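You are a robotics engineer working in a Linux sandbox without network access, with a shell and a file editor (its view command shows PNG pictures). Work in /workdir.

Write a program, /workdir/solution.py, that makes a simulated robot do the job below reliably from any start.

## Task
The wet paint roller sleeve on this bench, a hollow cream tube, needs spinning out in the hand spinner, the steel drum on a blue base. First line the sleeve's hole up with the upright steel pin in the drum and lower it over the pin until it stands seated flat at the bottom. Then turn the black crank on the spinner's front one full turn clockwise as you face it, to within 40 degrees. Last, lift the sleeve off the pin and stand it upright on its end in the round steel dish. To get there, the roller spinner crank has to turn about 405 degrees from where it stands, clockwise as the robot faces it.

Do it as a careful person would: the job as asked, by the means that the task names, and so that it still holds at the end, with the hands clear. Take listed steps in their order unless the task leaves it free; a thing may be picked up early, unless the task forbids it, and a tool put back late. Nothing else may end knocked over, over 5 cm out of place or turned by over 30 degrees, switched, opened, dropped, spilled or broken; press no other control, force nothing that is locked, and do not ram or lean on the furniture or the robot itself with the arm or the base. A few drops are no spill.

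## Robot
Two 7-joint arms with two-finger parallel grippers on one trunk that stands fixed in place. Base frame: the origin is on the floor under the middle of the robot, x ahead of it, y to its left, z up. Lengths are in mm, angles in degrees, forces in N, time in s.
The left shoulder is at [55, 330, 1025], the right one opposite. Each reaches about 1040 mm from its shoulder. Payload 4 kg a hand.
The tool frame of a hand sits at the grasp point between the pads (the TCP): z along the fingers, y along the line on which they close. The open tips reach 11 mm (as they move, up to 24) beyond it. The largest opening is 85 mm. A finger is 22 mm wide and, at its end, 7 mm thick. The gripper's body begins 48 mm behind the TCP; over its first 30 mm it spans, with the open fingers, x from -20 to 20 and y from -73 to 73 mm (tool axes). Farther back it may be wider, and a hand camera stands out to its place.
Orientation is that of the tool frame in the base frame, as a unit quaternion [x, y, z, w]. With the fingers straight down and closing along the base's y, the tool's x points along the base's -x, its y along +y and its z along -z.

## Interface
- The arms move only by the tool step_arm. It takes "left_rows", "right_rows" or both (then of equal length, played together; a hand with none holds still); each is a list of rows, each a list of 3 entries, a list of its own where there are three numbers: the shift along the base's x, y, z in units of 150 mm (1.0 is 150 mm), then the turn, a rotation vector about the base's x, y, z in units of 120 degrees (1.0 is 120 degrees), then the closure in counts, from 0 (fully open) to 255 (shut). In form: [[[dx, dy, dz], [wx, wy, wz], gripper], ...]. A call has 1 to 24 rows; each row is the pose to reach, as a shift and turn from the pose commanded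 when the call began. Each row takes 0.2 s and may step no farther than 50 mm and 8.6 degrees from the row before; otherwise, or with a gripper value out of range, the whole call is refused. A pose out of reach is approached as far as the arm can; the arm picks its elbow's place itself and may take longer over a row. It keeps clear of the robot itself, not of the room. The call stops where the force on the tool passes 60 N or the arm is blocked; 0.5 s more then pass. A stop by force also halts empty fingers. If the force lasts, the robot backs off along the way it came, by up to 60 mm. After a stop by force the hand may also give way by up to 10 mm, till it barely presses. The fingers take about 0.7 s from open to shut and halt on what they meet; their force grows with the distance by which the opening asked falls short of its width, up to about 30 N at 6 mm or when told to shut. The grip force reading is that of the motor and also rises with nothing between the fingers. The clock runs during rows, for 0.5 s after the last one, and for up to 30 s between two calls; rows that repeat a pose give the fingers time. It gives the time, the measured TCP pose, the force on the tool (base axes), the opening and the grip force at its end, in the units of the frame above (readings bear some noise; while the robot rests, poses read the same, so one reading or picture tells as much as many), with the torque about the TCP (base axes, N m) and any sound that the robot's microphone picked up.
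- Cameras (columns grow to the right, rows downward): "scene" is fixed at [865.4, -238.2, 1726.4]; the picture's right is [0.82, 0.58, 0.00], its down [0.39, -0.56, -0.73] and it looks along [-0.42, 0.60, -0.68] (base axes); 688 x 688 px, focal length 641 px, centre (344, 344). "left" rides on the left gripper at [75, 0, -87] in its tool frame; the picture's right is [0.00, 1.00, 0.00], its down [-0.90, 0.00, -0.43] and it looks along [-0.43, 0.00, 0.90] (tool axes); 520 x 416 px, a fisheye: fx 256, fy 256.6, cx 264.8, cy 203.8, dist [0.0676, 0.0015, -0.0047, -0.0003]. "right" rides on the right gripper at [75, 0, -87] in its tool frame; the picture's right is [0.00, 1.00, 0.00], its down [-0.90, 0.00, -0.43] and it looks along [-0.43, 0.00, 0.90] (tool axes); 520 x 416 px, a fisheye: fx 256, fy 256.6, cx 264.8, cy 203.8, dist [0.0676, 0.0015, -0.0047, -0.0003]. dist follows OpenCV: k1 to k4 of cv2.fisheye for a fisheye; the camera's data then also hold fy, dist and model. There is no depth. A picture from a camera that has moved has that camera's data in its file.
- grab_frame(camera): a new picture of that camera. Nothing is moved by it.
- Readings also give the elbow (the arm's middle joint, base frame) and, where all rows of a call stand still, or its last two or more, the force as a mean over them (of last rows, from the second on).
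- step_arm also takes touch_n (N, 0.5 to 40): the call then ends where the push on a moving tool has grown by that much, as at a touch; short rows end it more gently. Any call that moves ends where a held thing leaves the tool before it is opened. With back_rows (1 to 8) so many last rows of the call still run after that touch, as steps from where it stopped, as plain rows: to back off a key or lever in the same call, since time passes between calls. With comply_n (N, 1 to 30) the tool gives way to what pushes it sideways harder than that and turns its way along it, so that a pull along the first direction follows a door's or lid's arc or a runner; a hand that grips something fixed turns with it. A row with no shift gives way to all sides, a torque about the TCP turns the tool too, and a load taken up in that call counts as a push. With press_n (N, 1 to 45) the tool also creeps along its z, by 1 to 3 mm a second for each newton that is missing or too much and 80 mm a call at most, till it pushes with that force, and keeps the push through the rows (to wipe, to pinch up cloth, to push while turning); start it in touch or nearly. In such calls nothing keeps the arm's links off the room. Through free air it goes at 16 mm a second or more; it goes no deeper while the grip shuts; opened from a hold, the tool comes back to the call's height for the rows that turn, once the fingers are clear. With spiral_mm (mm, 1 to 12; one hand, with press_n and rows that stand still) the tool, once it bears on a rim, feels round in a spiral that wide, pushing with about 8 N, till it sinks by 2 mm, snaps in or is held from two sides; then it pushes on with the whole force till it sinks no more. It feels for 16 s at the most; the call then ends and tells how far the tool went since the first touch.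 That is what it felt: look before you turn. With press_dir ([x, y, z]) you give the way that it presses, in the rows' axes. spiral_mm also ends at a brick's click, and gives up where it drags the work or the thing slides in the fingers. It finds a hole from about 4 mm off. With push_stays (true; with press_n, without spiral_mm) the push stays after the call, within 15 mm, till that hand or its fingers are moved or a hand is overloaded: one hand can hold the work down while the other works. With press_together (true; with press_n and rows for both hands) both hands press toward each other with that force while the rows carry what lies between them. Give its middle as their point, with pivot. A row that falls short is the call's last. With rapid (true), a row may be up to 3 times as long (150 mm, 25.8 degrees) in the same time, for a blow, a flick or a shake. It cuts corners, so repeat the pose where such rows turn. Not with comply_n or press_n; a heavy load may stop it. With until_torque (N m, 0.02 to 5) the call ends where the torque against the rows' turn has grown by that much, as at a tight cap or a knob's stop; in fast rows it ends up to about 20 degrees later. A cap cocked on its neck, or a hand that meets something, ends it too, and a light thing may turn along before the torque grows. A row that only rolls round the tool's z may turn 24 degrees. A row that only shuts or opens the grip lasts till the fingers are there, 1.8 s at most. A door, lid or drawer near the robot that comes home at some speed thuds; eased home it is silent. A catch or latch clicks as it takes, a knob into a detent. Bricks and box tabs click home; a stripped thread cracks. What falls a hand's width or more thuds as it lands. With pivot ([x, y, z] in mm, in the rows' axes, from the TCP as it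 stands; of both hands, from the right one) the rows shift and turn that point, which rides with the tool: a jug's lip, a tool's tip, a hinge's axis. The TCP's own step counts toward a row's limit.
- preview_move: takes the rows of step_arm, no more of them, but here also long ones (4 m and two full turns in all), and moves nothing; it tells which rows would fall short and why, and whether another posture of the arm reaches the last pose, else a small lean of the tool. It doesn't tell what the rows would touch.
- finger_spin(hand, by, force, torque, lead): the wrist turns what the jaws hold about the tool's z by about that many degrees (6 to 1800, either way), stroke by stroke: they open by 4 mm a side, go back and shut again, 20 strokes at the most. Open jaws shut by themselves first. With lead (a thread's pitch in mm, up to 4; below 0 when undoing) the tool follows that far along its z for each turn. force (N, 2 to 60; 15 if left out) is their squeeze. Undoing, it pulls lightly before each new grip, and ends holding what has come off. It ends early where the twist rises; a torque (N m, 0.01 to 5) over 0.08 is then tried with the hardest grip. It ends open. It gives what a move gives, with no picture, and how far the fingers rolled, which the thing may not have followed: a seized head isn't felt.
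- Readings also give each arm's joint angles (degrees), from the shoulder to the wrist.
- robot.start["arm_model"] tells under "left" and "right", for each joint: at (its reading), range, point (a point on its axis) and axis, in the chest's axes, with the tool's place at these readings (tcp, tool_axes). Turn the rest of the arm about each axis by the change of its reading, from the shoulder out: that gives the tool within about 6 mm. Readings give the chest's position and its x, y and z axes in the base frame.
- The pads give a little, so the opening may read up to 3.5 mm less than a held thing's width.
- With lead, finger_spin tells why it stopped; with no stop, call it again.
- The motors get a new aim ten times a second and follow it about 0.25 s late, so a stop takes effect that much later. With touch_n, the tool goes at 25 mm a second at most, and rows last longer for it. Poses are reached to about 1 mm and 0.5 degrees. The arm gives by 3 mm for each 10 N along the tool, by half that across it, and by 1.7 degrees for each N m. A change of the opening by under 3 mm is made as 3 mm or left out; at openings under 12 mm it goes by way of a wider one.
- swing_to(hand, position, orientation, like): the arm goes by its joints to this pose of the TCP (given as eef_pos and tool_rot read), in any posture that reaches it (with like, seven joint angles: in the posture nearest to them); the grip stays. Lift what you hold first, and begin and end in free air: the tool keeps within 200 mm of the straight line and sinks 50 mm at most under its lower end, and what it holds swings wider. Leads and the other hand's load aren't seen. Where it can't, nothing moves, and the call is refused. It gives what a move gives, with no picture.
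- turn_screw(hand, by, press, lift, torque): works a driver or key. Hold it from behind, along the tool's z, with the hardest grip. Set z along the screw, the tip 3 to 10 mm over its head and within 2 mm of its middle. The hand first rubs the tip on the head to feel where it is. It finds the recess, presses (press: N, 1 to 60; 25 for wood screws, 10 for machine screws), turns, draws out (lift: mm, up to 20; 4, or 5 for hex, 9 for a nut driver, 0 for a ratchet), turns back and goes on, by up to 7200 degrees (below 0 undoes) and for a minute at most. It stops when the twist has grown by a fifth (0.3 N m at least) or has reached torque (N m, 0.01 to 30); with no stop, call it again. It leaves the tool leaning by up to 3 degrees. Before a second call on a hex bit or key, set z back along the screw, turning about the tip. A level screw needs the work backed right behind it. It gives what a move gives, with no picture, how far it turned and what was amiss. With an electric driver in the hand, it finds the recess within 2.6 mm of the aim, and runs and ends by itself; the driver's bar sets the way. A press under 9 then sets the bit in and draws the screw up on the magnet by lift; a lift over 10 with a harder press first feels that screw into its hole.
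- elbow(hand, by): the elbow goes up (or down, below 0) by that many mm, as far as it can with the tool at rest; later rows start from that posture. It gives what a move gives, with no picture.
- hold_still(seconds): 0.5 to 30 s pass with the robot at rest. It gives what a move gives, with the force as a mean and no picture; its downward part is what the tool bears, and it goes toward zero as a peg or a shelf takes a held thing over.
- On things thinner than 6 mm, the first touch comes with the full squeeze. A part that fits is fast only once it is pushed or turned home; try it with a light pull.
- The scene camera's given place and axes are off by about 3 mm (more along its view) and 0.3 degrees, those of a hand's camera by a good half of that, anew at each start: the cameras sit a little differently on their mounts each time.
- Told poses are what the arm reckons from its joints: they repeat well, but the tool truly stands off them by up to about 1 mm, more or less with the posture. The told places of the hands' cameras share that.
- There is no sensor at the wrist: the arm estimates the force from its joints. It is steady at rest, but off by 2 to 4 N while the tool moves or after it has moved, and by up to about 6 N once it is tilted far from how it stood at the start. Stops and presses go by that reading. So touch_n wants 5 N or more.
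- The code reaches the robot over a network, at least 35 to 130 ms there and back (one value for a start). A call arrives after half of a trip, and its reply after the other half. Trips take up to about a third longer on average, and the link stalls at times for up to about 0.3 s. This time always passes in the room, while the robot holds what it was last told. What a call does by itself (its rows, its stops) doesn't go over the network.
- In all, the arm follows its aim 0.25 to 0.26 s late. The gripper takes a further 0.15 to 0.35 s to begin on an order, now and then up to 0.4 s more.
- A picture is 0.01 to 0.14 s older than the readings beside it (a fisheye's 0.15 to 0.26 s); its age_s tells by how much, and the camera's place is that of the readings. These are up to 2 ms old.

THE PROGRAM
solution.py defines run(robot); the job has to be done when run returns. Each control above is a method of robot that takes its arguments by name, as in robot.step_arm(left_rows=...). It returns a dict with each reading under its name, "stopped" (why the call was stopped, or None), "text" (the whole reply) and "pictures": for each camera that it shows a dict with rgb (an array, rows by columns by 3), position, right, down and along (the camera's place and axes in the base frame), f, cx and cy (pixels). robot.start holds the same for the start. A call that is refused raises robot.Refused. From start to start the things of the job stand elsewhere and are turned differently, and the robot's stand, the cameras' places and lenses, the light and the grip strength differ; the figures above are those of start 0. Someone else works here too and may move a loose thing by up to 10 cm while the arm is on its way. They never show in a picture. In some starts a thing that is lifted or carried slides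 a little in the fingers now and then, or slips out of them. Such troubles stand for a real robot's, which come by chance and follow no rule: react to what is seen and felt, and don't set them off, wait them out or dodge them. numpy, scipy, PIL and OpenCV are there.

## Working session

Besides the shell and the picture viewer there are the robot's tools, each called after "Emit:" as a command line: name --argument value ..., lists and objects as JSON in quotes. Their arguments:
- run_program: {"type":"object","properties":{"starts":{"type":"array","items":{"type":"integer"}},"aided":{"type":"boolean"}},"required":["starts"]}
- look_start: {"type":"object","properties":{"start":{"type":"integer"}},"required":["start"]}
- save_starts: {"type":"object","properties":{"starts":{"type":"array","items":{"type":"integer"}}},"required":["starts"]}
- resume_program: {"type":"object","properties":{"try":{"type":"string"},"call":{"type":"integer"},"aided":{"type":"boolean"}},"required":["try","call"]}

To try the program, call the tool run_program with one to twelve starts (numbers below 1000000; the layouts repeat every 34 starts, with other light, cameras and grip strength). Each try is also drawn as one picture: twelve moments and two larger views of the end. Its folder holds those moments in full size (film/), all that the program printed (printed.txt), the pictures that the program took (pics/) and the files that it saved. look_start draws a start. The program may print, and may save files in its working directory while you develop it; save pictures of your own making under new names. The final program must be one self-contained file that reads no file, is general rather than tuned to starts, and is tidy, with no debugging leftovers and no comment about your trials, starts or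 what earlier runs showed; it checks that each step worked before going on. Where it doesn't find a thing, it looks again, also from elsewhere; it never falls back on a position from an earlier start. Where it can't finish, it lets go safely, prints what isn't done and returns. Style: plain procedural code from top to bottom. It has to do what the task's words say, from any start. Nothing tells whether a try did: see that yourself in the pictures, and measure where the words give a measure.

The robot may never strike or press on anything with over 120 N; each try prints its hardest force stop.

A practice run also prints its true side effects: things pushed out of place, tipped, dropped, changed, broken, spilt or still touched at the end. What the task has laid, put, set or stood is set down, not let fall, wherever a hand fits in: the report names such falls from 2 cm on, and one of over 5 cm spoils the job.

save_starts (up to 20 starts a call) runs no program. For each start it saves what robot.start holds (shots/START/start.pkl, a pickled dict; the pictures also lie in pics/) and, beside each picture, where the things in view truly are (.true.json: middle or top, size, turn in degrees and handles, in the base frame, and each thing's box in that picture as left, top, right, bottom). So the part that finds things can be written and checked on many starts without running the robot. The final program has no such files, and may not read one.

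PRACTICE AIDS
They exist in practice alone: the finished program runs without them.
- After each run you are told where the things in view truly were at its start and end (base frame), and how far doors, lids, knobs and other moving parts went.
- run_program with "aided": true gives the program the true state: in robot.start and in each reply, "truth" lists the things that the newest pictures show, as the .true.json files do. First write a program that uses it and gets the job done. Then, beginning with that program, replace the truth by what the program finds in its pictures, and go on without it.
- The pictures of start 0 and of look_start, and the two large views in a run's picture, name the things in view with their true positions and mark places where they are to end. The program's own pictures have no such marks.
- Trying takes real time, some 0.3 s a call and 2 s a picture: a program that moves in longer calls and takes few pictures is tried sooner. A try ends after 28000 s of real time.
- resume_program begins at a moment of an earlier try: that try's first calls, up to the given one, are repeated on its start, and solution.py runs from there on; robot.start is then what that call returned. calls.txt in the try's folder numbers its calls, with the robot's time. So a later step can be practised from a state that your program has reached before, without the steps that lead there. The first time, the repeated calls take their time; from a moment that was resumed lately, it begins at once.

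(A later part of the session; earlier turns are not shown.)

Emit:
run_program --starts '[19,20,22,23,24,26,28,29,30,31,32,33]' --aided true

```text
start 19: the program ran to its end; ended at 148 s after 100 calls; force stops 0; side effects: none; picture: runs/020_start19/film.png
truly, at the start (base frame, mm): wet roller sleeve middle [508.0, -519.0, 970.0], turned -180.0 degrees; roller spinner spindle floor top [296.0, -663.0, 1002.0], turned -135.0 degrees; roller spinner crank middle [171.0, -572.0, 999.0], turned to -45.0 degrees (shut 0.0, open 360.0); steel parts dish middle [354.0, -373.0, 901.0], turned -56.0 degrees; paint shaker timer dial middle [480.0, -302.0, 1160.0], turned to 0.0 degrees (shut 0.0, open 240.0); paint shaker stop button middle [469.0, -327.0, 1070.0], slid to -0.0 (shut 0.0, open 4.0); paint shaker start button middle [504.0, -292.0, 1070.0], slid to -0.0 (shut 0.0, open 4.0); roller spinner spindle middle [296.0, -663.0, 1039.0], turned to -180.0 degrees (shut 0.0, open 360.0); paint shaker door middle [631.0, -162.0, 1131.0], turned to 0.0 degrees (shut 0.0, open 110.0); barn red paint can middle [487.0, -175.0, 941.0], turned -135.0 degrees; sky blue paint can middle [578.0, -83.0, 941.0], turned -135.0 degrees; paint shaker handle middle [732.0, -312.0, 1341.0], turned to 0.0 degrees (shut 0.0, open 1440.0); paint shaker clamp plate middle [759.0, -285.0, 1177.0], slid to 0.0 (shut 0.0, open 50.0)
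truly, at the end (base frame, mm): wet roller sleeve middle [356.0, -372.0, 984.0], turned -25.0 degrees; roller spinner spindle floor top [296.0, -663.0, 1002.0], turned -135.0 degrees; roller spinner crank middle [165.0, -579.0, 979.0], turned to 352.6 degrees (shut 0.0, open 360.0); steel parts dish middle [354.0, -372.0, 901.0], turned -56.0 degrees; paint shaker timer dial middle [480.0, -302.0, 1160.0], turned to 0.0 degrees (shut 0.0, open 240.0); paint shaker stop button middle [469.0, -327.0, 1070.0], slid to -0.0 (shut 0.0, open 4.0); paint shaker start button middle [504.0, -292.0, 1070.0], slid to -0.0 (shut 0.0, open 4.0); roller spinner spindle middle [296.0, -663.0, 1039.0], turned to 1410.2 degrees (shut 0.0, open 360.0); paint shaker door middle [631.0, -162.0, 1131.0], turned to 0.0 degrees (shut 0.0, open 110.0); barn red paint can middle [487.0, -175.0, 941.0], turned -135.0 degrees; paint shaker handle middle [732.0, -312.0, 1341.0], turned to 0.0 degrees (shut 0.0, open 1440.0); paint shaker clamp plate middle [759.0, -285.0, 1177.0], slid to 0.0 (shut 0.0, open 50.0); paint shaker cradle middle [759.0, -285.0, 1084.0], slid to -0.0 (shut -12.0, open 12.0)
truly, parts that move: roller spinner crank turns from 0 (shut) to 360 (open) degrees: -45 at the start, -45 to 352.6 on the way, 352.6 at the end; paint shaker timer dial turns from 0 (shut) to 240 (open) degrees: 0 at the start, 0 to 0 on the way, 0 at the end; paint shaker stop button slides from 0 (shut) to 4 (open) mm: -0 at the start, -0 to -0 on the way, -0 at the end; paint shaker start button slides from 0 (shut) to 4 (open) mm: -0 at the start, -0 to -0 on the way, -0 at the end; roller spinner spindle turns from 0 (shut) to 360 (open) degrees: -180 at the start, -180 to 1410.2 on the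 way, 1410.2 at the end; paint shaker door turns from 0 (shut) to 110 (open) degrees: 0 at the start, 0 to 0 on the way, 0 at the end; paint shaker handle turns from 0 (shut) to 1440 (open) degrees: 0 at the start, 0 to 0 on the way, 0 at the end; paint shaker clamp plate slides from 0 (shut) to 50 (open) mm: 0 at the start, 0 to 0 on the way, 0 at the end
Done. lost 0

start 20: the program ran to its end; ended at 150 s after 103 calls; force stops 0; side effects: none; picture: runs/020_start20/film.png
truly, at the start (base frame, mm): wet roller sleeve middle [893.0, -79.0, 970.0], turned -71.0 degrees; roller spinner spindle floor top [678.0, -260.0, 1002.0], turned -90.0 degrees; roller spinner crank middle [526.0, -284.0, 999.0], turned to -45.0 degrees (shut 0.0, open 360.0); steel parts dish middle [501.0, -57.0, 901.0], turned -148.0 degrees; paint shaker timer dial middle [553.0, 125.0, 1160.0], turned to 0.0 degrees (shut 0.0, open 240.0); paint shaker stop button middle [563.0, 100.0, 1070.0], slid to -0.0 (shut 0.0, open 4.0); paint shaker start button middle [563.0, 150.0, 1070.0], slid to -0.0 (shut 0.0, open 4.0); barn red paint can middle [468.0, 220.0, 941.0], turned -90.0 degrees; paint shaker door middle [561.0, 332.0, 1131.0], turned to 0.0 degrees (shut 0.0, open 110.0); roller spinner spindle middle [678.0, -260.0, 1039.0], turned to -180.0 degrees (shut 0.0, open 360.0); sky blue paint can middle [468.0, 350.0, 941.0], turned -90.0 degrees
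truly, at the end (base frame, mm): wet roller sleeve middle [501.0, -56.0, 984.0], turned -174.0 degrees; roller spinner spindle floor top [678.0, -260.0, 1002.0], turned -90.0 degrees; roller spinner crank middle [526.0, -293.0, 980.0], turned to 351.6 degrees (shut 0.0, open 360.0); steel parts dish middle [501.0, -57.0, 901.0], turned -148.0 degrees; paint shaker timer dial middle [553.0, 125.0, 1160.0], turned to 0.0 degrees (shut 0.0, open 240.0); paint shaker stop button middle [563.0, 100.0, 1070.0], slid to -0.0 (shut 0.0, open 4.0); paint shaker start button middle [563.0, 150.0, 1070.0], slid to -0.0 (shut 0.0, open 4.0); paint shaker door middle [561.0, 332.0, 1131.0], turned to 0.0 degrees (shut 0.0, open 110.0); barn red paint can middle [468.0, 220.0, 941.0], turned -90.0 degrees; roller spinner spindle middle [678.0, -260.0, 1039.0], turned to 1406.5 degrees (shut 0.0, open 360.0); sky blue paint can middle [468.0, 350.0, 941.0], turned -90.0 degrees; paint shaker handle middle [738.0, 297.0, 1341.0], turned to 0.0 degrees (shut 0.0, open 1440.0)
truly, parts that move: roller spinner crank turns from 0 (shut) to 360 (open) degrees: -45 at the start, -45.2 to 351.6 on the way, 351.6 at the end; paint shaker timer dial turns from 0 (shut) to 240 (open) degrees: 0 at the start, 0 to 0 on the way, 0 at the end; paint shaker stop button slides from 0 (shut) to 4 (open) mm: -0 at the start, -0 to -0 on the way, -0 at the end; paint shaker start button slides from 0 (shut) to 4 (open) mm: -0 at the start, -0 to -0 on the way, -0 at the end; paint shaker door turns from 0 (shut) to 110 (open) degrees: 0 at the start, 0 to 0 on the way, 0 at the end; roller spinner spindle turns from 0 (shut) to 360 (open) degrees: -180 at the start, -180.8 to 1406.5 on the way,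 1406.5 at the end; paint shaker cradle slides from -12 (shut) to 12 (open) mm: -0 at the start, -0 to -0 on the way, -0 at the end; paint shaker clamp plate slides from 0 (shut) to 50 (open) mm: 0 at the start, 0 to 0 on the way, 0 at the end
Done. lost 0

start 22: the program ran to its end; ended at 147 s after 100 calls; force stops 0; side effects: none; picture: runs/020_start22/film.png
truly, at the start (base frame, mm): wet roller sleeve middle [542.0, -679.0, 970.0], turned 170.0 degrees; roller spinner spindle floor top [331.0, -628.0, 1002.0], turned -135.0 degrees; roller spinner crank middle [207.0, -537.0, 999.0], turned to -45.0 degrees (shut 0.0, open 360.0); steel parts dish middle [408.0, -394.0, 901.0], turned -178.0 degrees; paint shaker timer dial middle [515.0, -267.0, 1160.0], turned to 0.0 degrees (shut 0.0, open 240.0); paint shaker stop button middle [504.0, -292.0, 1070.0], slid to -0.0 (shut 0.0, open 4.0); roller spinner spindle middle [331.0, -628.0, 1039.0], turned to -180.0 degrees (shut 0.0, open 360.0); paint shaker start button middle [540.0, -257.0, 1070.0], slid to -0.0 (shut 0.0, open 4.0); paint shaker door middle [667.0, -126.0, 1131.0], turned to 0.0 degrees (shut 0.0, open 110.0); barn red paint can middle [522.0, -140.0, 941.0], turned -135.0 degrees; sky blue paint can middle [614.0, -48.0, 941.0], turned -135.0 degrees
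truly, at the end (base frame, mm): wet roller sleeve middle [410.0, -392.0, 984.0], turned -19.0 degrees; roller spinner spindle floor top [331.0, -628.0, 1002.0], turned -135.0 degrees; roller spinner crank middle [200.0, -543.0, 981.0], turned to 349.2 degrees (shut 0.0, open 360.0); steel parts dish middle [408.0, -394.0, 901.0], turned -178.0 degrees; paint shaker timer dial middle [515.0, -267.0, 1160.0], turned to 0.0 degrees (shut 0.0, open 240.0); paint shaker stop button middle [504.0, -292.0, 1070.0], slid to -0.0 (shut 0.0, open 4.0); paint shaker start button middle [540.0, -257.0, 1070.0], slid to -0.0 (shut 0.0, open 4.0); roller spinner spindle middle [331.0, -628.0, 1039.0], turned to 1396.9 degrees (shut 0.0, open 360.0); paint shaker door middle [667.0, -126.0, 1131.0], turned to 0.0 degrees (shut 0.0, open 110.0); paint shaker handle middle [767.0, -276.0, 1341.0], turned to 0.0 degrees (shut 0.0, open 1440.0); barn red paint can middle [522.0, -140.0, 941.0], turned -135.0 degrees; paint shaker clamp plate middle [794.0, -249.0, 1177.0], slid to 0.0 (shut 0.0, open 50.0); paint shaker cradle middle [794.0, -249.0, 1084.0], slid to -0.0 (shut -12.0, open 12.0)
truly, parts that move: roller spinner crank turns from 0 (shut) to 360 (open) degrees: -45 at the start, -45 to 350.1 on the way, 349.2 at the end; paint shaker timer dial turns from 0 (shut) to 240 (open) degrees: 0 at the start, 0 to 0 on the way, 0 at the end; paint shaker stop button slides from 0 (shut) to 4 (open) mm: -0 at the start, -0 to -0 on the way, -0 at the end; roller spinner spindle turns from 0 (shut) to 360 (open) degrees: -180 at the start, -180 to 1400.5 on the way, 1396.9 at the end; paint shaker start button slides from 0 (shut) to 4 (open) mm: -0 at the start, -0 to -0 on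 the way, -0 at the end; paint shaker door turns from 0 (shut) to 110 (open) degrees: 0 at the start, 0 to 0 on the way, 0 at the end; paint shaker handle turns from 0 (shut) to 1440 (open) degrees: 0 at the start, 0 to 0 on the way, 0 at the end; paint shaker cradle slides from -12 (shut) to 12 (open) mm: -0 at the start, -0 to -0 on the way, -0 at the end
Done. lost 0

start 23: the program ran to its end; ended at 156 s after 101 calls; force stops 0; side effects: none; picture: runs/020_start23/film.png
truly, at the start (base frame, mm): wet roller sleeve middle [516.0, -607.0, 970.0], turned 39.0 degrees; roller spinner spindle floor top [260.0, -699.0, 1002.0], turned -135.0 degrees; roller spinner crank middle [136.0, -608.0, 999.0], turned to -45.0 degrees (shut 0.0, open 360.0); steel parts dish middle [317.0, -366.0, 901.0], turned -105.0 degrees; paint shaker timer dial middle [444.0, -338.0, 1160.0], turned to 0.0 degrees (shut 0.0, open 240.0); paint shaker stop button middle [434.0, -363.0, 1070.0], slid to -0.0 (shut 0.0, open 4.0); paint shaker start button middle [469.0, -327.0, 1070.0], slid to -0.0 (shut 0.0, open 4.0); paint shaker door middle [596.0, -197.0, 1131.0], turned to 0.0 degrees (shut 0.0, open 110.0); sky blue paint can middle [543.0, -119.0, 941.0], turned -135.0 degrees; barn red paint can middle [451.0, -211.0, 941.0], turned -135.0 degrees; roller spinner spindle middle [260.0, -699.0, 1039.0], turned to -180.0 degrees (shut 0.0, open 360.0); paint shaker clamp plate middle [723.0, -320.0, 1177.0], slid to 0.0 (shut 0.0, open 50.0)
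truly, at the end (base frame, mm): wet roller sleeve middle [317.0, -368.0, 984.0], turned 157.0 degrees; roller spinner spindle floor top [260.0, -699.0, 1002.0], turned -135.0 degrees; roller spinner crank middle [129.0, -614.0, 980.0], turned to 351.9 degrees (shut 0.0, open 360.0); steel parts dish middle [317.0, -366.0, 901.0], turned -105.0 degrees; paint shaker timer dial middle [444.0, -338.0, 1160.0], turned to 0.0 degrees (shut 0.0, open 240.0); paint shaker stop button middle [434.0, -363.0, 1070.0], slid to -0.0 (shut 0.0, open 4.0); paint shaker start button middle [469.0, -327.0, 1070.0], slid to -0.0 (shut 0.0, open 4.0); paint shaker door middle [596.0, -197.0, 1131.0], turned to 0.0 degrees (shut 0.0, open 110.0); barn red paint can middle [451.0, -211.0, 941.0], turned -135.0 degrees; roller spinner spindle middle [260.0, -699.0, 1039.0], turned to 1407.6 degrees (shut 0.0, open 360.0); paint shaker clamp plate middle [723.0, -320.0, 1177.0], slid to 0.0 (shut 0.0, open 50.0); paint shaker cradle middle [723.0, -320.0, 1084.0], slid to -0.0 (shut -12.0, open 12.0); sky blue paint can middle [543.0, -119.0, 941.0], turned -135.0 degrees
truly, parts that move: roller spinner crank turns from 0 (shut) to 360 (open) degrees: -45 at the start, -45 to 352.3 on the way, 351.9 at the end; paint shaker timer dial turns from 0 (shut) to 240 (open) degrees: 0 at the start, 0 to 0 on the way, 0 at the end; paint shaker stop button slides from 0 (shut) to 4 (open) mm: -0 at the start, -0 to -0 on the way, -0 at the end; paint shaker start button slides from 0 (shut) to 4 (open) mm: -0 at the start, -0 to -0 on the way, -0 at the end; paint shaker door turns from 0 (shut) to 110 (open) degrees: 0 at the start, 0 to 0 on the way, 0 at the end; roller spinner spindle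 turns from 0 (shut) to 360 (open) degrees: -180 at the start, -180 to 1409.2 on the way, 1407.6 at the end; paint shaker clamp plate slides from 0 (shut) to 50 (open) mm: 0 at the start, 0 to 0 on the way, 0 at the end; paint shaker cradle slides from -12 (shut) to 12 (open) mm: -0 at the start, -0 to -0 on the way, -0 at the end
Done. lost 0

start 24: the program ran to its end; ended at 147 s after 98 calls; force stops 0; side effects: none; picture: runs/020_start24/film.png
truly, at the start (base frame, mm): wet roller sleeve middle [604.0, 16.0, 970.0], turned -40.0 degrees; roller spinner spindle floor top [678.0, -260.0, 1002.0], turned -90.0 degrees; roller spinner crank middle [526.0, -284.0, 999.0], turned to -45.0 degrees (shut 0.0, open 360.0); steel parts dish middle [469.0, 18.0, 901.0], turned -83.0 degrees; paint shaker timer dial middle [553.0, 125.0, 1160.0], turned to 0.0 degrees (shut 0.0, open 240.0); paint shaker stop button middle [563.0, 100.0, 1070.0], slid to -0.0 (shut 0.0, open 4.0); paint shaker start button middle [563.0, 150.0, 1070.0], slid to -0.0 (shut 0.0, open 4.0); barn red paint can middle [468.0, 220.0, 941.0], turned -90.0 degrees; paint shaker door middle [561.0, 332.0, 1131.0], turned to 0.0 degrees (shut 0.0, open 110.0); roller spinner spindle middle [678.0, -260.0, 1039.0], turned to -180.0 degrees (shut 0.0, open 360.0); paint shaker clamp plate middle [738.0, 335.0, 1177.0], slid to 0.0 (shut 0.0, open 50.0); sky blue paint can middle [468.0, 350.0, 941.0], turned -90.0 degrees; paint shaker cradle middle [738.0, 335.0, 1084.0], slid to -0.0 (shut -12.0, open 12.0)
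truly, at the end (base frame, mm): wet roller sleeve middle [470.0, 15.0, 984.0], turned 98.0 degrees; roller spinner spindle floor top [678.0, -260.0, 1002.0], turned -90.0 degrees; roller spinner crank middle [526.0, -293.0, 979.0], turned to 352.7 degrees (shut 0.0, open 360.0); steel parts dish middle [469.0, 18.0, 901.0], turned -83.0 degrees; paint shaker timer dial middle [553.0, 125.0, 1160.0], turned to 0.0 degrees (shut 0.0, open 240.0); paint shaker stop button middle [563.0, 100.0, 1070.0], slid to -0.0 (shut 0.0, open 4.0); paint shaker start button middle [563.0, 150.0, 1070.0], slid to -0.0 (shut 0.0, open 4.0); paint shaker door middle [561.0, 332.0, 1131.0], turned to 0.0 degrees (shut 0.0, open 110.0); barn red paint can middle [468.0, 220.0, 941.0], turned -90.0 degrees; sky blue paint can middle [468.0, 350.0, 941.0], turned -90.0 degrees; roller spinner spindle middle [678.0, -260.0, 1039.0], turned to 1410.8 degrees (shut 0.0, open 360.0); paint shaker clamp plate middle [738.0, 335.0, 1177.0], slid to 0.0 (shut 0.0, open 50.0); paint shaker cradle middle [738.0, 335.0, 1084.0], slid to -0.0 (shut -12.0, open 12.0)
truly, parts that move: roller spinner crank turns from 0 (shut) to 360 (open) degrees: -45 at the start, -45 to 352.7 on the way, 352.7 at the end; paint shaker timer dial turns from 0 (shut) to 240 (open) degrees: 0 at the start, 0 to 0 on the way, 0 at the end; paint shaker stop button slides from 0 (shut) to 4 (open) mm: -0 at the start, -0 to -0 on the way, -0 at the end; paint shaker start button slides from 0 (shut) to 4 (open) mm: -0 at the start, -0 to -0 on the way, -0 at the end; paint shaker door turns from 0 (shut) to 110 (open) degrees: 0 at the start, 0 to 0 on the way, 0 at the end; roller spinner spindle turns from 0 (shut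) to 360 (open) degrees: -180 at the start, -180 to 1410.8 on the way, 1410.8 at the end; paint shaker clamp plate slides from 0 (shut) to 50 (open) mm: 0 at the start, 0 to 0 on the way, 0 at the end; paint shaker cradle slides from -12 (shut) to 12 (open) mm: -0 at the start, -0 to -0 on the way, -0 at the end
Done. lost 0

start 26: the program ran to its end; ended at 279 s after 194 calls; force stops 0; side effects: none; picture: runs/020_start26/film.png
truly, at the start (base frame, mm): wet roller sleeve middle [483.0, 701.0, 970.0], turned 159.0 degrees; roller spinner spindle floor top [593.0, 437.0, 1002.0], turned -45.0 degrees; roller spinner crank middle [502.0, 313.0, 999.0], turned to -45.0 degrees (shut 0.0, open 360.0); steel parts dish middle [334.0, 482.0, 901.0], turned 130.0 degrees; paint shaker timer dial middle [232.0, 621.0, 1160.0], turned to 0.0 degrees (shut 0.0, open 240.0); paint shaker stop button middle [257.0, 610.0, 1070.0], slid to -0.0 (shut 0.0, open 4.0); roller spinner spindle middle [593.0, 437.0, 1039.0], turned to -180.0 degrees (shut 0.0, open 360.0); paint shaker start button middle [222.0, 646.0, 1070.0], slid to -0.0 (shut 0.0, open 4.0)
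truly, at the end (base frame, mm): wet roller sleeve middle [336.0, 481.0, 984.0], turned -157.0 degrees; roller spinner spindle floor top [593.0, 437.0, 1002.0], turned -45.0 degrees; roller spinner crank middle [508.0, 306.0, 980.0], turned to 351.4 degrees (shut 0.0, open 360.0); steel parts dish middle [334.0, 482.0, 901.0], turned 130.0 degrees; paint shaker timer dial middle [232.0, 621.0, 1160.0], turned to 0.0 degrees (shut 0.0, open 240.0); paint shaker stop button middle [257.0, 610.0, 1070.0], slid to -0.0 (shut 0.0, open 4.0); paint shaker start button middle [222.0, 646.0, 1070.0], slid to -0.0 (shut 0.0, open 4.0); roller spinner spindle middle [593.0, 437.0, 1039.0], turned to 1405.7 degrees (shut 0.0, open 360.0); paint shaker door middle [91.0, 773.0, 1131.0], turned to 0.0 degrees (shut 0.0, open 110.0); barn red paint can middle [105.0, 628.0, 941.0], turned -45.0 degrees; paint shaker handle middle [241.0, 873.0, 1341.0], turned to 0.0 degrees (shut 0.0, open 1440.0)
truly, parts that move: roller spinner crank turns from 0 (shut) to 360 (open) degrees: -45 at the start, -47.1 to 351.4 on the way, 351.4 at the end; paint shaker timer dial turns from 0 (shut) to 240 (open) degrees: 0 at the start, 0 to 0 on the way, 0 at the end; paint shaker stop button slides from 0 (shut) to 4 (open) mm: -0 at the start, -0 to -0 on the way, -0 at the end; roller spinner spindle turns from 0 (shut) to 360 (open) degrees: -180 at the start, -188.3 to 1405.7 on the way, 1405.7 at the end; paint shaker start button slides from 0 (shut) to 4 (open) mm: -0 at the start, -0 to -0 on the way, -0 at the end; paint shaker handle turns from 0 (shut) to 1440 (open) degrees: 0 at the start, 0 to 0 on the way, 0 at the end; paint shaker door turns from 0 (shut) to 110 (open) degrees: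 0 at the start, 0 to 0 on the way, 0 at the end
Done. lost 0

start 28: the program ran to its end; ended at 205 s after 134 calls; force stops 0; side effects: none; picture: runs/020_start28/film.png
truly, at the start (base frame, mm): wet roller sleeve middle [654.0, -7.0, 970.0], turned -171.0 degrees; roller spinner spindle floor top [678.0, -260.0, 1002.0], turned -90.0 degrees; roller spinner crank middle [526.0, -284.0, 999.0], turned to -45.0 degrees (shut 0.0, open 360.0); steel parts dish middle [502.0, -19.0, 901.0], turned 18.0 degrees; paint shaker door middle [561.0, 332.0, 1131.0], turned to 0.0 degrees (shut 0.0, open 110.0); sky blue paint can middle [468.0, 350.0, 941.0], turned -90.0 degrees; white base cup middle [498.0, 620.0, 925.0], turned 0.0 degrees; barn red paint can middle [468.0, 220.0, 941.0], turned -90.0 degrees; paint shaker timer dial middle [553.0, 125.0, 1160.0], turned to 0.0 degrees (shut 0.0, open 240.0); paint shaker start button middle [563.0, 150.0, 1070.0], slid to -0.0 (shut 0.0, open 4.0); paint shaker cradle middle [738.0, 335.0, 1084.0], slid to -0.0 (shut -12.0, open 12.0); roller spinner spindle middle [678.0, -260.0, 1039.0], turned to -180.0 degrees (shut 0.0, open 360.0); measuring cup middle [478.0, 740.0, 920.0], turned 0.0 degrees; paint shaker stop button middle [563.0, 100.0, 1070.0], slid to -0.0 (shut 0.0, open 4.0)
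truly, at the end (base frame, mm): wet roller sleeve middle [503.0, -20.0, 984.0], turned -21.0 degrees; roller spinner spindle floor top [678.0, -260.0, 1002.0], turned -90.0 degrees; roller spinner crank middle [526.0, -293.0, 980.0], turned to 351.7 degrees (shut 0.0, open 360.0); steel parts dish middle [502.0, -19.0, 901.0], turned 18.0 degrees; paint shaker timer dial middle [553.0, 125.0, 1160.0], turned to 0.0 degrees (shut 0.0, open 240.0); paint shaker stop button middle [563.0, 100.0, 1070.0], slid to -0.0 (shut 0.0, open 4.0); paint shaker start button middle [563.0, 150.0, 1070.0], slid to -0.0 (shut 0.0, open 4.0); paint shaker door middle [561.0, 332.0, 1131.0], turned to 0.0 degrees (shut 0.0, open 110.0); sky blue paint can middle [468.0, 350.0, 941.0], turned -90.0 degrees; roller spinner spindle middle [678.0, -260.0, 1039.0], turned to 1407.0 degrees (shut 0.0, open 360.0); white base cup middle [498.0, 620.0, 925.0], turned 0.0 degrees; barn red paint can middle [468.0, 220.0, 941.0], turned -90.0 degrees; paint shaker cradle middle [738.0, 335.0, 1084.0], slid to -0.0 (shut -12.0, open 12.0); measuring cup middle [478.0, 740.0, 920.0], turned 0.0 degrees
truly, parts that move: roller spinner crank turns from 0 (shut) to 360 (open) degrees: -45 at the start, -45 to 352.9 on the way, 351.7 at the end; paint shaker door turns from 0 (shut) to 110 (open) degrees: 0 at the start, 0 to 0 on the way, 0 at the end; paint shaker timer dial turns from 0 (shut) to 240 (open) degrees: 0 at the start, 0 to 0 on the way, 0 at the end; paint shaker start button slides from 0 (shut) to 4 (open) mm: -0 at the start, -0 to -0 on the way, -0 at the end; paint shaker cradle slides from -12 (shut) to 12 (open) mm: -0 at the start, -0 to -0 on the way, -0 at the end; roller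 spinner spindle turns from 0 (shut) to 360 (open) degrees: -180 at the start, -180 to 1411.6 on the way, 1407 at the end; paint shaker stop button slides from 0 (shut) to 4 (open) mm: -0 at the start, -0 to -0 on the way, -0 at the end
Done. lost 0

start 29: the program ran to its end; ended at 152 s after 99 calls; force stops 0; side effects: none; picture: runs/020_start29/film.png
truly, at the start (base frame, mm): wet roller sleeve middle [470.0, -674.0, 970.0], turned 89.0 degrees; roller spinner spindle floor top [260.0, -699.0, 1002.0], turned -135.0 degrees; roller spinner crank middle [136.0, -608.0, 999.0], turned to -45.0 degrees (shut 0.0, open 360.0); steel parts dish middle [383.0, -536.0, 901.0], turned 127.0 degrees; paint shaker timer dial middle [444.0, -338.0, 1160.0], turned to 0.0 degrees (shut 0.0, open 240.0); paint shaker stop button middle [434.0, -363.0, 1070.0], slid to -0.0 (shut 0.0, open 4.0); paint shaker start button middle [469.0, -328.0, 1070.0], slid to -0.0 (shut 0.0, open 4.0); paint shaker door middle [596.0, -197.0, 1131.0], turned to 0.0 degrees (shut 0.0, open 110.0); sky blue paint can middle [543.0, -119.0, 941.0], turned -135.0 degrees; barn red paint can middle [451.0, -211.0, 941.0], turned -135.0 degrees; roller spinner spindle middle [260.0, -699.0, 1039.0], turned to -180.0 degrees (shut 0.0, open 360.0); paint shaker clamp plate middle [723.0, -320.0, 1177.0], slid to 0.0 (shut 0.0, open 50.0); paint shaker cradle middle [723.0, -320.0, 1084.0], slid to -0.0 (shut -12.0, open 12.0)
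truly, at the end (base frame, mm): wet roller sleeve middle [384.0, -539.0, 984.0], turned -153.0 degrees; roller spinner spindle floor top [260.0, -699.0, 1002.0], turned -135.0 degrees; roller spinner crank middle [129.0, -614.0, 980.0], turned to 350.7 degrees (shut 0.0, open 360.0); steel parts dish middle [383.0, -536.0, 901.0], turned 127.0 degrees; paint shaker timer dial middle [444.0, -338.0, 1160.0], turned to 0.0 degrees (shut 0.0, open 240.0); paint shaker stop button middle [434.0, -363.0, 1070.0], slid to -0.0 (shut 0.0, open 4.0); paint shaker start button middle [469.0, -328.0, 1070.0], slid to -0.0 (shut 0.0, open 4.0); roller spinner spindle middle [260.0, -699.0, 1039.0], turned to 1403.0 degrees (shut 0.0, open 360.0); paint shaker handle middle [696.0, -347.0, 1341.0], turned to 0.0 degrees (shut 0.0, open 1440.0); paint shaker clamp plate middle [723.0, -320.0, 1177.0], slid to 0.0 (shut 0.0, open 50.0); paint shaker plug middle [715.0, -772.0, 1140.0], turned -135.0 degrees; paint shaker door middle [596.0, -197.0, 1131.0], turned to 0.0 degrees (shut 0.0, open 110.0); paint shaker cradle middle [723.0, -320.0, 1084.0], slid to -0.0 (shut -12.0, open 12.0); barn red paint can middle [451.0, -211.0, 941.0], turned -135.0 degrees
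truly, parts that move: roller spinner crank turns from 0 (shut) to 360 (open) degrees: -45 at the start, -45 to 351.1 on the way, 350.7 at the end; paint shaker timer dial turns from 0 (shut) to 240 (open) degrees: 0 at the start, 0 to 0 on the way, 0 at the end; paint shaker stop button slides from 0 (shut) to 4 (open) mm: -0 at the start, -0 to -0 on the way, -0 at the end; paint shaker start button slides from 0 (shut) to 4 (open) mm: -0 at the start, -0 to -0 on the way, -0 at the end; paint shaker door turns from 0 (shut) to 110 (open) degrees: 0 at the start, 0 to 0 on the way, 0 at the end; roller spinner spindle turns from 0 (shut) to 360 (open) degrees: -180 at the start, -180 to 1404.4 on the way, 1403 at the end; paint shaker clamp plate slides from 0 (shut) to 50 (open) mm: 0 at the start, 0 to 0 on the way, 0 at the end; paint shaker cradle slides from -12 (shut) to 12 (open) mm: -0 at the start, -0 to -0 on the way, -0 at the end
Done. lost 0

start 30: the program ran to its end; ended at 154 s after 100 calls; force stops 0; side effects: none; picture: runs/020_start30/film.png
truly, at the start (base frame, mm): wet roller sleeve middle [538.0, -726.0, 970.0], turned 66.0 degrees; roller spinner spindle floor top [296.0, -663.0, 1002.0], turned -135.0 degrees; roller spinner crank middle [171.0, -572.0, 999.0], turned to -45.0 degrees (shut 0.0, open 360.0); steel parts dish middle [349.0, -423.0, 901.0], turned -154.0 degrees; paint shaker timer dial middle [480.0, -302.0, 1160.0], turned to 0.0 degrees (shut 0.0, open 240.0); paint shaker stop button middle [469.0, -327.0, 1070.0], slid to -0.0 (shut 0.0, open 4.0); paint shaker start button middle [504.0, -292.0, 1070.0], slid to -0.0 (shut 0.0, open 4.0); paint shaker door middle [631.0, -162.0,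 1131.0], turned to 0.0 degrees (shut 0.0, open 110.0); roller spinner spindle middle [296.0, -663.0, 1039.0], turned to -180.0 degrees (shut 0.0, open 360.0); barn red paint can middle [487.0, -175.0, 941.0], turned -135.0 degrees; sky blue paint can middle [578.0, -83.0, 941.0], turned -135.0 degrees; paint shaker clamp plate middle [759.0, -285.0, 1177.0], slid to 0.0 (shut 0.0, open 50.0)
truly, at the end (base frame, mm): wet roller sleeve middle [349.0, -422.0, 984.0], turned -37.0 degrees; roller spinner spindle floor top [296.0, -663.0, 1002.0], turned -135.0 degrees; roller spinner crank middle [165.0, -579.0, 980.0], turned to 351.8 degrees (shut 0.0, open 360.0); steel parts dish middle [349.0, -423.0, 901.0], turned -154.0 degrees; paint shaker timer dial middle [480.0, -302.0, 1160.0], turned to 0.0 degrees (shut 0.0, open 240.0); paint shaker stop button middle [469.0, -327.0, 1070.0], slid to -0.0 (shut 0.0, open 4.0); paint shaker start button middle [504.0, -292.0, 1070.0], slid to -0.0 (shut 0.0, open 4.0); roller spinner spindle middle [296.0, -663.0, 1039.0], turned to 1407.2 degrees (shut 0.0, open 360.0); paint shaker door middle [631.0, -162.0, 1131.0], turned to 0.0 degrees (shut 0.0, open 110.0); barn red paint can middle [487.0, -175.0, 941.0], turned -135.0 degrees; paint shaker clamp plate middle [759.0, -285.0, 1177.0], slid to 0.0 (shut 0.0, open 50.0)
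truly, parts that move: roller spinner crank turns from 0 (shut) to 360 (open) degrees: -45 at the start, -45 to 351.8 on the way, 351.8 at the end; paint shaker timer dial turns from 0 (shut) to 240 (open) degrees: 0 at the start, 0 to 0 on the way, 0 at the end; paint shaker stop button slides from 0 (shut) to 4 (open) mm: -0 at the start, -0 to -0 on the way, -0 at the end; paint shaker start button slides from 0 (shut) to 4 (open) mm: -0 at the start, -0 to -0 on the way, -0 at the end; paint shaker door turns from 0 (shut) to 110 (open) degrees: 0 at the start, 0 to 0 on the way, 0 at the end; roller spinner spindle turns from 0 (shut) to 360 (open) degrees: -180 at the start, -180 to 1407.2 on the way, 1407.2 at the end; paint shaker clamp plate slides from 0 (shut) to 50 (open) mm: 0 at the start, 0 to 0 on the way, 0 at the end; paint shaker cradle slides from -12 (shut) to 12 (open) mm: -0 at the start, -0 to -0 on the way, -0 at the end
Done. lost 0

start 31: the program ran to its end; ended at 163 s after 110 calls; force stops 0; side effects: none; picture: runs/020_start31/film.png
truly, at the start (base frame, mm): wet roller sleeve middle [757.0, 619.0, 970.0], turned -146.0 degrees; roller spinner spindle floor top [663.0, 437.0, 1002.0], turned -45.0 degrees; roller spinner crank middle [572.0, 313.0, 999.0], turned to -45.0 degrees (shut 0.0, open 360.0); steel parts dish middle [338.0, 445.0, 901.0], turned -41.0 degrees; paint shaker timer dial middle [303.0, 621.0, 1160.0], turned to 0.0 degrees (shut 0.0, open 240.0); paint shaker stop button middle [328.0, 610.0, 1070.0], slid to -0.0 (shut 0.0, open 4.0); paint shaker start button middle [292.0, 646.0, 1070.0], slid to -0.0 (shut 0.0, open 4.0); roller spinner spindle middle [663.0, 437.0, 1039.0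], turned to -180.0 degrees (shut 0.0, open 360.0); barn red paint can middle [175.0, 628.0, 941.0], turned -45.0 degrees
truly, at the end (base frame, mm): wet roller sleeve middle [336.0, 447.0, 984.0], turned 90.0 degrees; roller spinner spindle floor top [663.0, 437.0, 1002.0], turned -45.0 degrees; roller spinner crank middle [579.0, 306.0, 981.0], turned to 350.1 degrees (shut 0.0, open 360.0); steel parts dish middle [338.0, 445.0, 901.0], turned -41.0 degrees; paint shaker timer dial middle [303.0, 621.0, 1160.0], turned to 0.0 degrees (shut 0.0, open 240.0); paint shaker stop button middle [328.0, 610.0, 1070.0], slid to -0.0 (shut 0.0, open 4.0); paint shaker start button middle [292.0, 646.0, 1070.0], slid to -0.0 (shut 0.0, open 4.0); barn red paint can middle [175.0, 628.0, 941.0], turned -45.0 degrees; roller spinner spindle middle [663.0, 437.0, 1039.0], turned to 1400.5 degrees (shut 0.0, open 360.0); paint shaker door middle [162.0, 773.0, 1131.0], turned to 0.0 degrees (shut 0.0, open 110.0); paint shaker handle middle [312.0, 873.0, 1341.0], turned to 0.0 degrees (shut 0.0, open 1440.0)
truly, parts that move: roller spinner crank turns from 0 (shut) to 360 (open) degrees: -45 at the start, -45.7 to 350.7 on the way, 350.1 at the end; paint shaker timer dial turns from 0 (shut) to 240 (open) degrees: 0 at the start, 0 to 0 on the way, 0 at the end; paint shaker stop button slides from 0 (shut) to 4 (open) mm: -0 at the start, -0 to -0 on the way, -0 at the end; paint shaker start button slides from 0 (shut) to 4 (open) mm: -0 at the start, -0 to -0 on the way, -0 at the end; roller spinner spindle turns from 0 (shut) to 360 (open) degrees: -180 at the start, -182.7 to 1402.8 on the way, 1400.5 at the end; paint shaker door turns from 0 (shut) to 110 (open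) degrees: 0 at the start, 0 to 0 on the way, 0 at the end; paint shaker handle turns from 0 (shut) to 1440 (open) degrees: 0 at the start, 0 to 0 on the way, 0 at the end
Done. lost 0

start 32: the program ran to its end; ended at 396 s after 254 calls; force stops 0; side effects: none; picture: runs/020_start32/film.png
truly, at the start (base frame, mm): wet roller sleeve middle [566.0, -725.0, 970.0], turned 151.0 degrees; roller spinner spindle floor top [296.0, -663.0, 1002.0], turned -135.0 degrees; roller spinner crank middle [171.0, -572.0, 999.0], turned to -45.0 degrees (shut 0.0, open 360.0); steel parts dish middle [353.0, -408.0, 901.0], turned 60.0 degrees; paint shaker timer dial middle [480.0, -302.0, 1160.0], turned to 0.0 degrees (shut 0.0, open 240.0); paint shaker stop button middle [469.0, -327.0, 1070.0], slid to -0.0 (shut 0.0, open 4.0); roller spinner spindle middle [296.0, -663.0, 1039.0], turned to -180.0 degrees (shut 0.0, open 360.0); paint shaker door middle [631.0, -162.0, 1131.0], turned to 0.0 degrees (shut 0.0, open 110.0); paint shaker start button middle [504.0, -292.0, 1070.0], slid to -0.0 (shut 0.0, open 4.0); barn red paint can middle [487.0, -175.0, 941.0], turned -135.0 degrees; sky blue paint can middle [578.0, -83.0, 941.0], turned -135.0 degrees
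truly, at the end (base frame, mm): wet roller sleeve middle [354.0, -409.0, 984.0], turned 101.0 degrees; roller spinner spindle floor top [296.0, -663.0, 1002.0], turned -135.0 degrees; roller spinner crank middle [165.0, -579.0, 982.0], turned to 347.5 degrees (shut 0.0, open 360.0); steel parts dish middle [353.0, -408.0, 901.0], turned 60.0 degrees; paint shaker timer dial middle [480.0, -302.0, 1160.0], turned to 0.0 degrees (shut 0.0, open 240.0); paint shaker stop button middle [469.0, -327.0, 1070.0], slid to -0.0 (shut 0.0, open 4.0); paint shaker start button middle [504.0, -292.0, 1070.0], slid to -0.0 (shut 0.0, open 4.0); roller spinner spindle middle [296.0, -663.0, 1039.0], turned to 1390.0 degrees (shut 0.0, open 360.0); paint shaker door middle [631.0, -162.0, 1131.0], turned to 0.0 degrees (shut 0.0, open 110.0); barn red paint can middle [487.0, -175.0, 941.0], turned -135.0 degrees; paint shaker handle middle [732.0, -312.0, 1341.0], turned to 0.0 degrees (shut 0.0, open 1440.0); paint shaker clamp plate middle [759.0, -285.0, 1177.0], slid to 0.0 (shut 0.0, open 50.0); paint shaker cradle middle [759.0, -285.0, 1084.0], slid to -0.0 (shut -12.0, open 12.0)
truly, parts that move: roller spinner crank turns from 0 (shut) to 360 (open) degrees: -45 at the start, -46.6 to 349.1 on the way, 347.5 at the end; paint shaker timer dial turns from 0 (shut) to 240 (open) degrees: 0 at the start, 0 to 0 on the way, 0 at the end; paint shaker stop button slides from 0 (shut) to 4 (open) mm: -0 at the start, -0 to -0 on the way, -0 at the end; roller spinner spindle turns from 0 (shut) to 360 (open) degrees: -180 at the start, -186.3 to 1396.4 on the way, 1390 at the end; paint shaker door turns from 0 (shut) to 110 (open) degrees: 0 at the start, 0 to 0 on the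 way, 0 at the end; paint shaker start button slides from 0 (shut) to 4 (open) mm: -0 at the start, -0 to -0 on the way, -0 at the end; paint shaker handle turns from 0 (shut) to 1440 (open) degrees: 0 at the start, 0 to 0 on the way, 0 at the end; paint shaker cradle slides from -12 (shut) to 12 (open) mm: -0 at the start, -0 to -0 on the way, -0 at the end
Done. lost 1

start 33: the program ran to its end; ended at 219 s after 89 calls; force stops 0; side effects: none; picture: runs/020_start33/film.png
truly, at the start (base frame, mm): wet roller sleeve middle [674.0, -98.0, 970.0], turned -134.0 degrees; roller spinner spindle floor top [678.0, -260.0, 1002.0], turned -90.0 degrees; roller spinner crank middle [526.0, -284.0, 999.0], turned to -45.0 degrees (shut 0.0, open 360.0); steel parts dish middle [516.0, -7.0, 901.0], turned 169.0 degrees; paint shaker timer dial middle [553.0, 125.0, 1160.0], turned to 0.0 degrees (shut 0.0, open 240.0); paint shaker stop button middle [563.0, 100.0, 1070.0], slid to -0.0 (shut 0.0, open 4.0); paint shaker start button middle [563.0, 150.0, 1070.0], slid to -0.0 (shut 0.0, open 4.0); barn red paint can middle [468.0, 220.0, 941.0], turned -90.0 degrees; paint shaker door middle [561.0, 332.0, 1131.0], turned to 0.0 degrees (shut 0.0, open 110.0); roller spinner spindle middle [678.0, -260.0, 1039.0], turned to -180.0 degrees (shut 0.0, open 360.0); paint shaker clamp plate middle [738.0, 335.0, 1177.0], slid to 0.0 (shut 0.0, open 50.0); sky blue paint can middle [468.0, 350.0, 941.0], turned -90.0 degrees; paint shaker cradle middle [738.0, 335.0, 1084.0], slid to -0.0 (shut -12.0, open 12.0)
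truly, at the end (base frame, mm): wet roller sleeve middle [740.0, -118.0, 972.0], turned -43.0 degrees; roller spinner spindle floor top [678.0, -260.0, 1002.0], turned -90.0 degrees; roller spinner crank middle [526.0, -284.0, 999.0], turned to -45.0 degrees (shut 0.0, open 360.0); steel parts dish middle [516.0, -7.0, 901.0], turned 169.0 degrees; paint shaker door middle [561.0, 332.0, 1131.0], turned to 0.0 degrees (shut 0.0, open 110.0); roller spinner spindle middle [678.0, -260.0, 1039.0], turned to -180.0 degrees (shut 0.0, open 360.0); barn red paint can middle [468.0, 220.0, 941.0], turned -90.0 degrees; sky blue paint can middle [468.0, 350.0, 941.0], turned -90.0 degrees; paint shaker stop button middle [563.0, 100.0, 1070.0], slid to -0.0 (shut 0.0, open 4.0); paint shaker plug middle [1051.0, 10.0, 1140.0], turned -90.0 degrees
truly, parts that move: roller spinner crank turns from 0 (shut) to 360 (open) degrees: -45 at the start, -45 to -45 on the way, -45 at the end; paint shaker timer dial turns from 0 (shut) to 240 (open) degrees: 0 at the start, 0 to 0 on the way, 0 at the end; paint shaker stop button slides from 0 (shut) to 4 (open) mm: -0 at the start, -0 to -0 on the way, -0 at the end; paint shaker start button slides from 0 (shut) to 4 (open) mm: -0 at the start, -0 to -0 on the way, -0 at the end; paint shaker door turns from 0 (shut) to 110 (open) degrees: 0 at the start, 0 to 0 on the way, 0 at the end; roller spinner spindle turns from 0 (shut) to 360 (open) degrees: -180 at the start, -180 to -180 on the way, -180 at the end; paint shaker clamp plate slides from 0 (shut) to 50 (open) mm: 0 at the start, 0 to 0 on the way, 0 at the end; paint shaker cradle slides from -12 (shut) to 12 (open) mm: -0 at the start, -0 to -0 on the way, -0 at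 the end
Not done: seating the sleeve on the pin, turning the crank, standing the sleeve in the dish. lost 2
```

```bash
cd /workdir/dev; python3 stats.py '020*'; grep -c -E "UNSTEADY|SHORT" ../runs/020*/out.txt | tr '\n' ' '; echo; cut -c1-150 ../runs/020_start33/out.txt
```

```text
33@88 88 swing None
33@103 103 swing None
33@118 118 swing None
33@135 135 swing None
33@151 151 swing None
33@168 168 swing None
33@184 184 swing None
33@196 196 swing None
33@207 207 swing None
33@218 218 swing None
drum med 0.58; 0.51(29@0) 0.56(23@0) 0.57(24@0) 0.57(26@0) 0.57(30@0) 0.58(31@0)
base med 0.40; 0.31(30@0) 0.32(28@0) 0.33(26@0) 0.37(29@0) 0.38(32@0) 0.39(22@0)
gap med 32.00; 7.00(19@60) 7.00(22@58) 7.00(29@62) 7.00(30@63) 7.00(32@300) 8.00(23@65)
pin med 0.52; 0.45(20@14) 0.46(29@19) 0.48(33@18) 0.49(29@15) 0.50(19@13) 0.50(22@13)
scenedrum med 0.54; 0.41(29@20) 0.43(26@20) 0.45(23@23) 0.45(24@20) 0.47(33@20) 0.53(22@18)
-origin err med -0.71; -2.26(33@20) -1.84(31@20) -1.42(22@18) -1.33(24@20) -1.28(28@17) -0.81(19@18)
-yaw err med -0.30; -0.60(33@20) -0.51(23@23) -0.43(20@20) -0.33(22@18) -0.33(28@17) -0.31(29@20)
dish med 0.57; 0.40(30@131) 0.43(30@141) 0.44(26@259) 0.45(22@135) 0.47(22@127) 0.47(31@142)
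-dish err med -1.90; -4.92(22@135) -4.63(29@139) -4.61(29@102) -4.23(29@132) -3.80(30@103) -3.21(22@127)
top med 0.63; 0.49(31@37) 0.54(30@34) 0.55(20@113) 0.55(28@168) 0.55(31@129) 0.56(23@120)
-top err med -1.04; -2.56(31@37) -2.55(33@70) -2.48(31@32) -2.47(33@40) -2.45(32@300) -2.41(33@34)
held med 0.63; 0.52(32@267) 0.53(32@287) 0.53(32@370) 0.54(19@45) 0.54(19@47) 0.54(20@48)
squeeze med 9.20; 5.90(30@49) 6.10(30@51) 6.60(19@45) 6.60(22@47) 6.70(19@125) 6.70(30@128)
carry gap med 28.00; 16.00(32@82) 21.00(31@142) 22.00(24@42) 23.00(24@125) 24.00(19@128) 24.00(20@42)
lineup pin med 0.46; 0.38(28@102) 0.39(23@50) 0.39(28@46) 0.39(32@282) 0.40(19@45) 0.40(20@48)
crank med 0.59; 0.41(22@97) 0.48(32@341) 0.51(29@101) 0.53(22@72) 0.53(23@104) 0.54(19@100)
-crank err med -1.10; -3.00(23@104) -2.90(22@72) -2.20(28@153) -2.20(23@80) -2.20(31@115) -1.80(26@233)
-crank F med -4.05; -9.23(31@100) -6.92(32@328) -6.63(26@221) -6.63(28@140) -6.31(20@87) -5.12(30@86)
../runs/020_start19/out.txt:0 ../runs/020_start20/out.txt:0 ../runs/020_start22/out.txt:0 ../runs/020_start23/out.txt:0 ../runs/020_start24/out.txt:0 ../runs/020_start26/out.txt:0 ../runs/020_start28/out.txt:0 ../runs/020_start29/out.txt:0 ../runs/020_start30/out.txt:0 ../runs/020_start31/out.txt:0 ../runs/020_start32/out.txt:0 ../runs/020_start33/out.txt:0 
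0 spinner 0.58 0.44 | true [-2.9 -0.5] -0.31
5 swing ((3.1 99 98 1) -20.0 41.0)
14 pin 0.57 0.45 [1.0]
18 pin 0.48 0.47 [-0.1]
20 survey [-1.0 0.4 -0.4] [4.4 2.1 0.0] 0.47 | true [1.6 1.6] -0.60
20 dish [-165.7 250.2] 0.54 | true [0.6 0.4]
20 brush [315.0 70.0 880.0 400.0 230.0 960.0]
20 sleeve [-6.1 161.8 968.7] 0.00 (0.07 0.77 0.74) | true [-7.3 160.4 970.0] 0
20 swing ((8.1 19 19 2) -30.0 41.0)
34 top [-6.1 162.4 1059.4] 0.62 | true [1.2 2.0 -0.6]
40 top [-7.0 162.7 1059.5] 0.58 | true [0.3 2.4 -0.5]
48 held [1.1 0.1 -1.4] 0.67 [0.4 0.1 4.2 0.8] 0.78 w 43.7 8.2
48 carry ((1.7 29 80) 30.0 41.2)
51 stop row 8 (right hand): the held thing left the tool; w 41.2 0.10
55 LOST | true [10.6 172.6 970.0] 0
58 brush [315.0 70.0 880.0 395.0 225.0 960.0]
58 sleeve [12.1 173.4 967.0] 0.00 (0.17 0.63 0.63) | true [10.6 172.6 970.0] 0
58 swing ((3.0 26 29 1) -30.0 41.0)
64 top [11.9 173.8 1058.7] 0.63 | true [1.3 1.2 -1.3]
70 top [10.8 175.0 1059.2] 0.60 | true [0.3 2.4 -0.8]
79 held [1.4 0.0 -1.7] 0.67 [1.8 1.9 1.2 0.8] 0.78 w 43.1 9.5
79 carry ((3.2 29 80) 30.0 41.3)
82 stop row 10 (right hand): the held thing left the tool w 40.3 0.00
86 LOST | true [58.9 141.1 972.0] 30
88 brush [315.0 70.0 880.0 390.0 225.0 960.0]
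88 sleeve [60.7 142.2 965.2] 30.2 (0.00 0.30 0.17 0.33 0.52 0.24 0.35 0.34 0.20) | true [58.9 141.1 972.0] 30
88 swing None
103 brush [315.0 70.0 880.0 390.0 225.0 960.0]
103 sleeve [60.7 142.1 964.4] 30.4 (0.00 0.29 0.17 0.33 0.52 0.24 0.34 0.34 0.23) | true [58.9 141.1 972.0] 30
103 swing None
118 brush [315.0 70.0 880.0 390.0 225.0 960.0]
118 sleeve [60.6 142.1 964.8] 30.3 (0.00 0.30 0.16 0.34 0.52 0.25 0.33 0.33 0.23) | true [58.9 141.1 972.0] 30
118 swing None
135 brush [315.0 70.0 880.0 395.0 225.0 960.0]
135 sleeve [60.7 142.1 964.4] 30.4 (0.00 0.30 0.18 0.33 0.52 0.24 0.34 0.34 0.22) | true [58.9 141.1 972.0] 30
135 swing None
151 brush [315.0 70.0 880.0 390.0 225.0 960.0]
151 sleeve [60.6 142.2 965.0] 30.4 (0.00 0.30 0.17 0.33 0.52 0.25 0.34 0.34 0.24) | true [58.9 141.1 972.0] 30
151 swing None
168 brush [315.0 70.0 880.0 390.0 225.0 960.0]
168 sleeve [60.6 142.1 964.8] 30.3 (0.00 0.29 0.17 0.33 0.52 0.25 0.34 0.34 0.20) | true [58.9 141.1 972.0] 30
168 swing None
184 brush [315.0 70.0 880.0 390.0 225.0 960.0]
184 sleeve [60.8 142.1 964.3] 30.3 (0.00 0.30 0.17 0.33 0.52 0.23 0.34 0.34 0.19) | true [58.9 141.1 972.0] 30
184 swing None
196 brush [315.0 70.0 880.0 390.0 225.0 960.0]
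196 sleeve [60.5 142.3 965.3] 30.3 (0.00 0.30 0.16 0.34 0.52 0.24 0.34 0.34 0.21) | true [58.9 141.1 972.0] 30
196 swing None
207 brush [315.0 70.0 880.0 390.0 225.0 960.0]
207 sleeve [60.7 142.2 964.7] 30.3 (0.00 0.30 0.17 0.33 0.52 0.25 0.34 0.34 0.23) | true [58.9 141.1 972.0] 30
207 swing None
218 brush [315.0 70.0 880.0 390.0 225.0 960.0]
218 sleeve [60.4 142.4 965.9] 30.2 (0.00 0.30 0.19 0.33 0.52 0.23 0.34 0.34 0.24) | true [58.9 141.1 972.0] 30
218 swing None
Not done: seating the sleeve on the pin, turning the crank, standing the sleeve in the dish.
```

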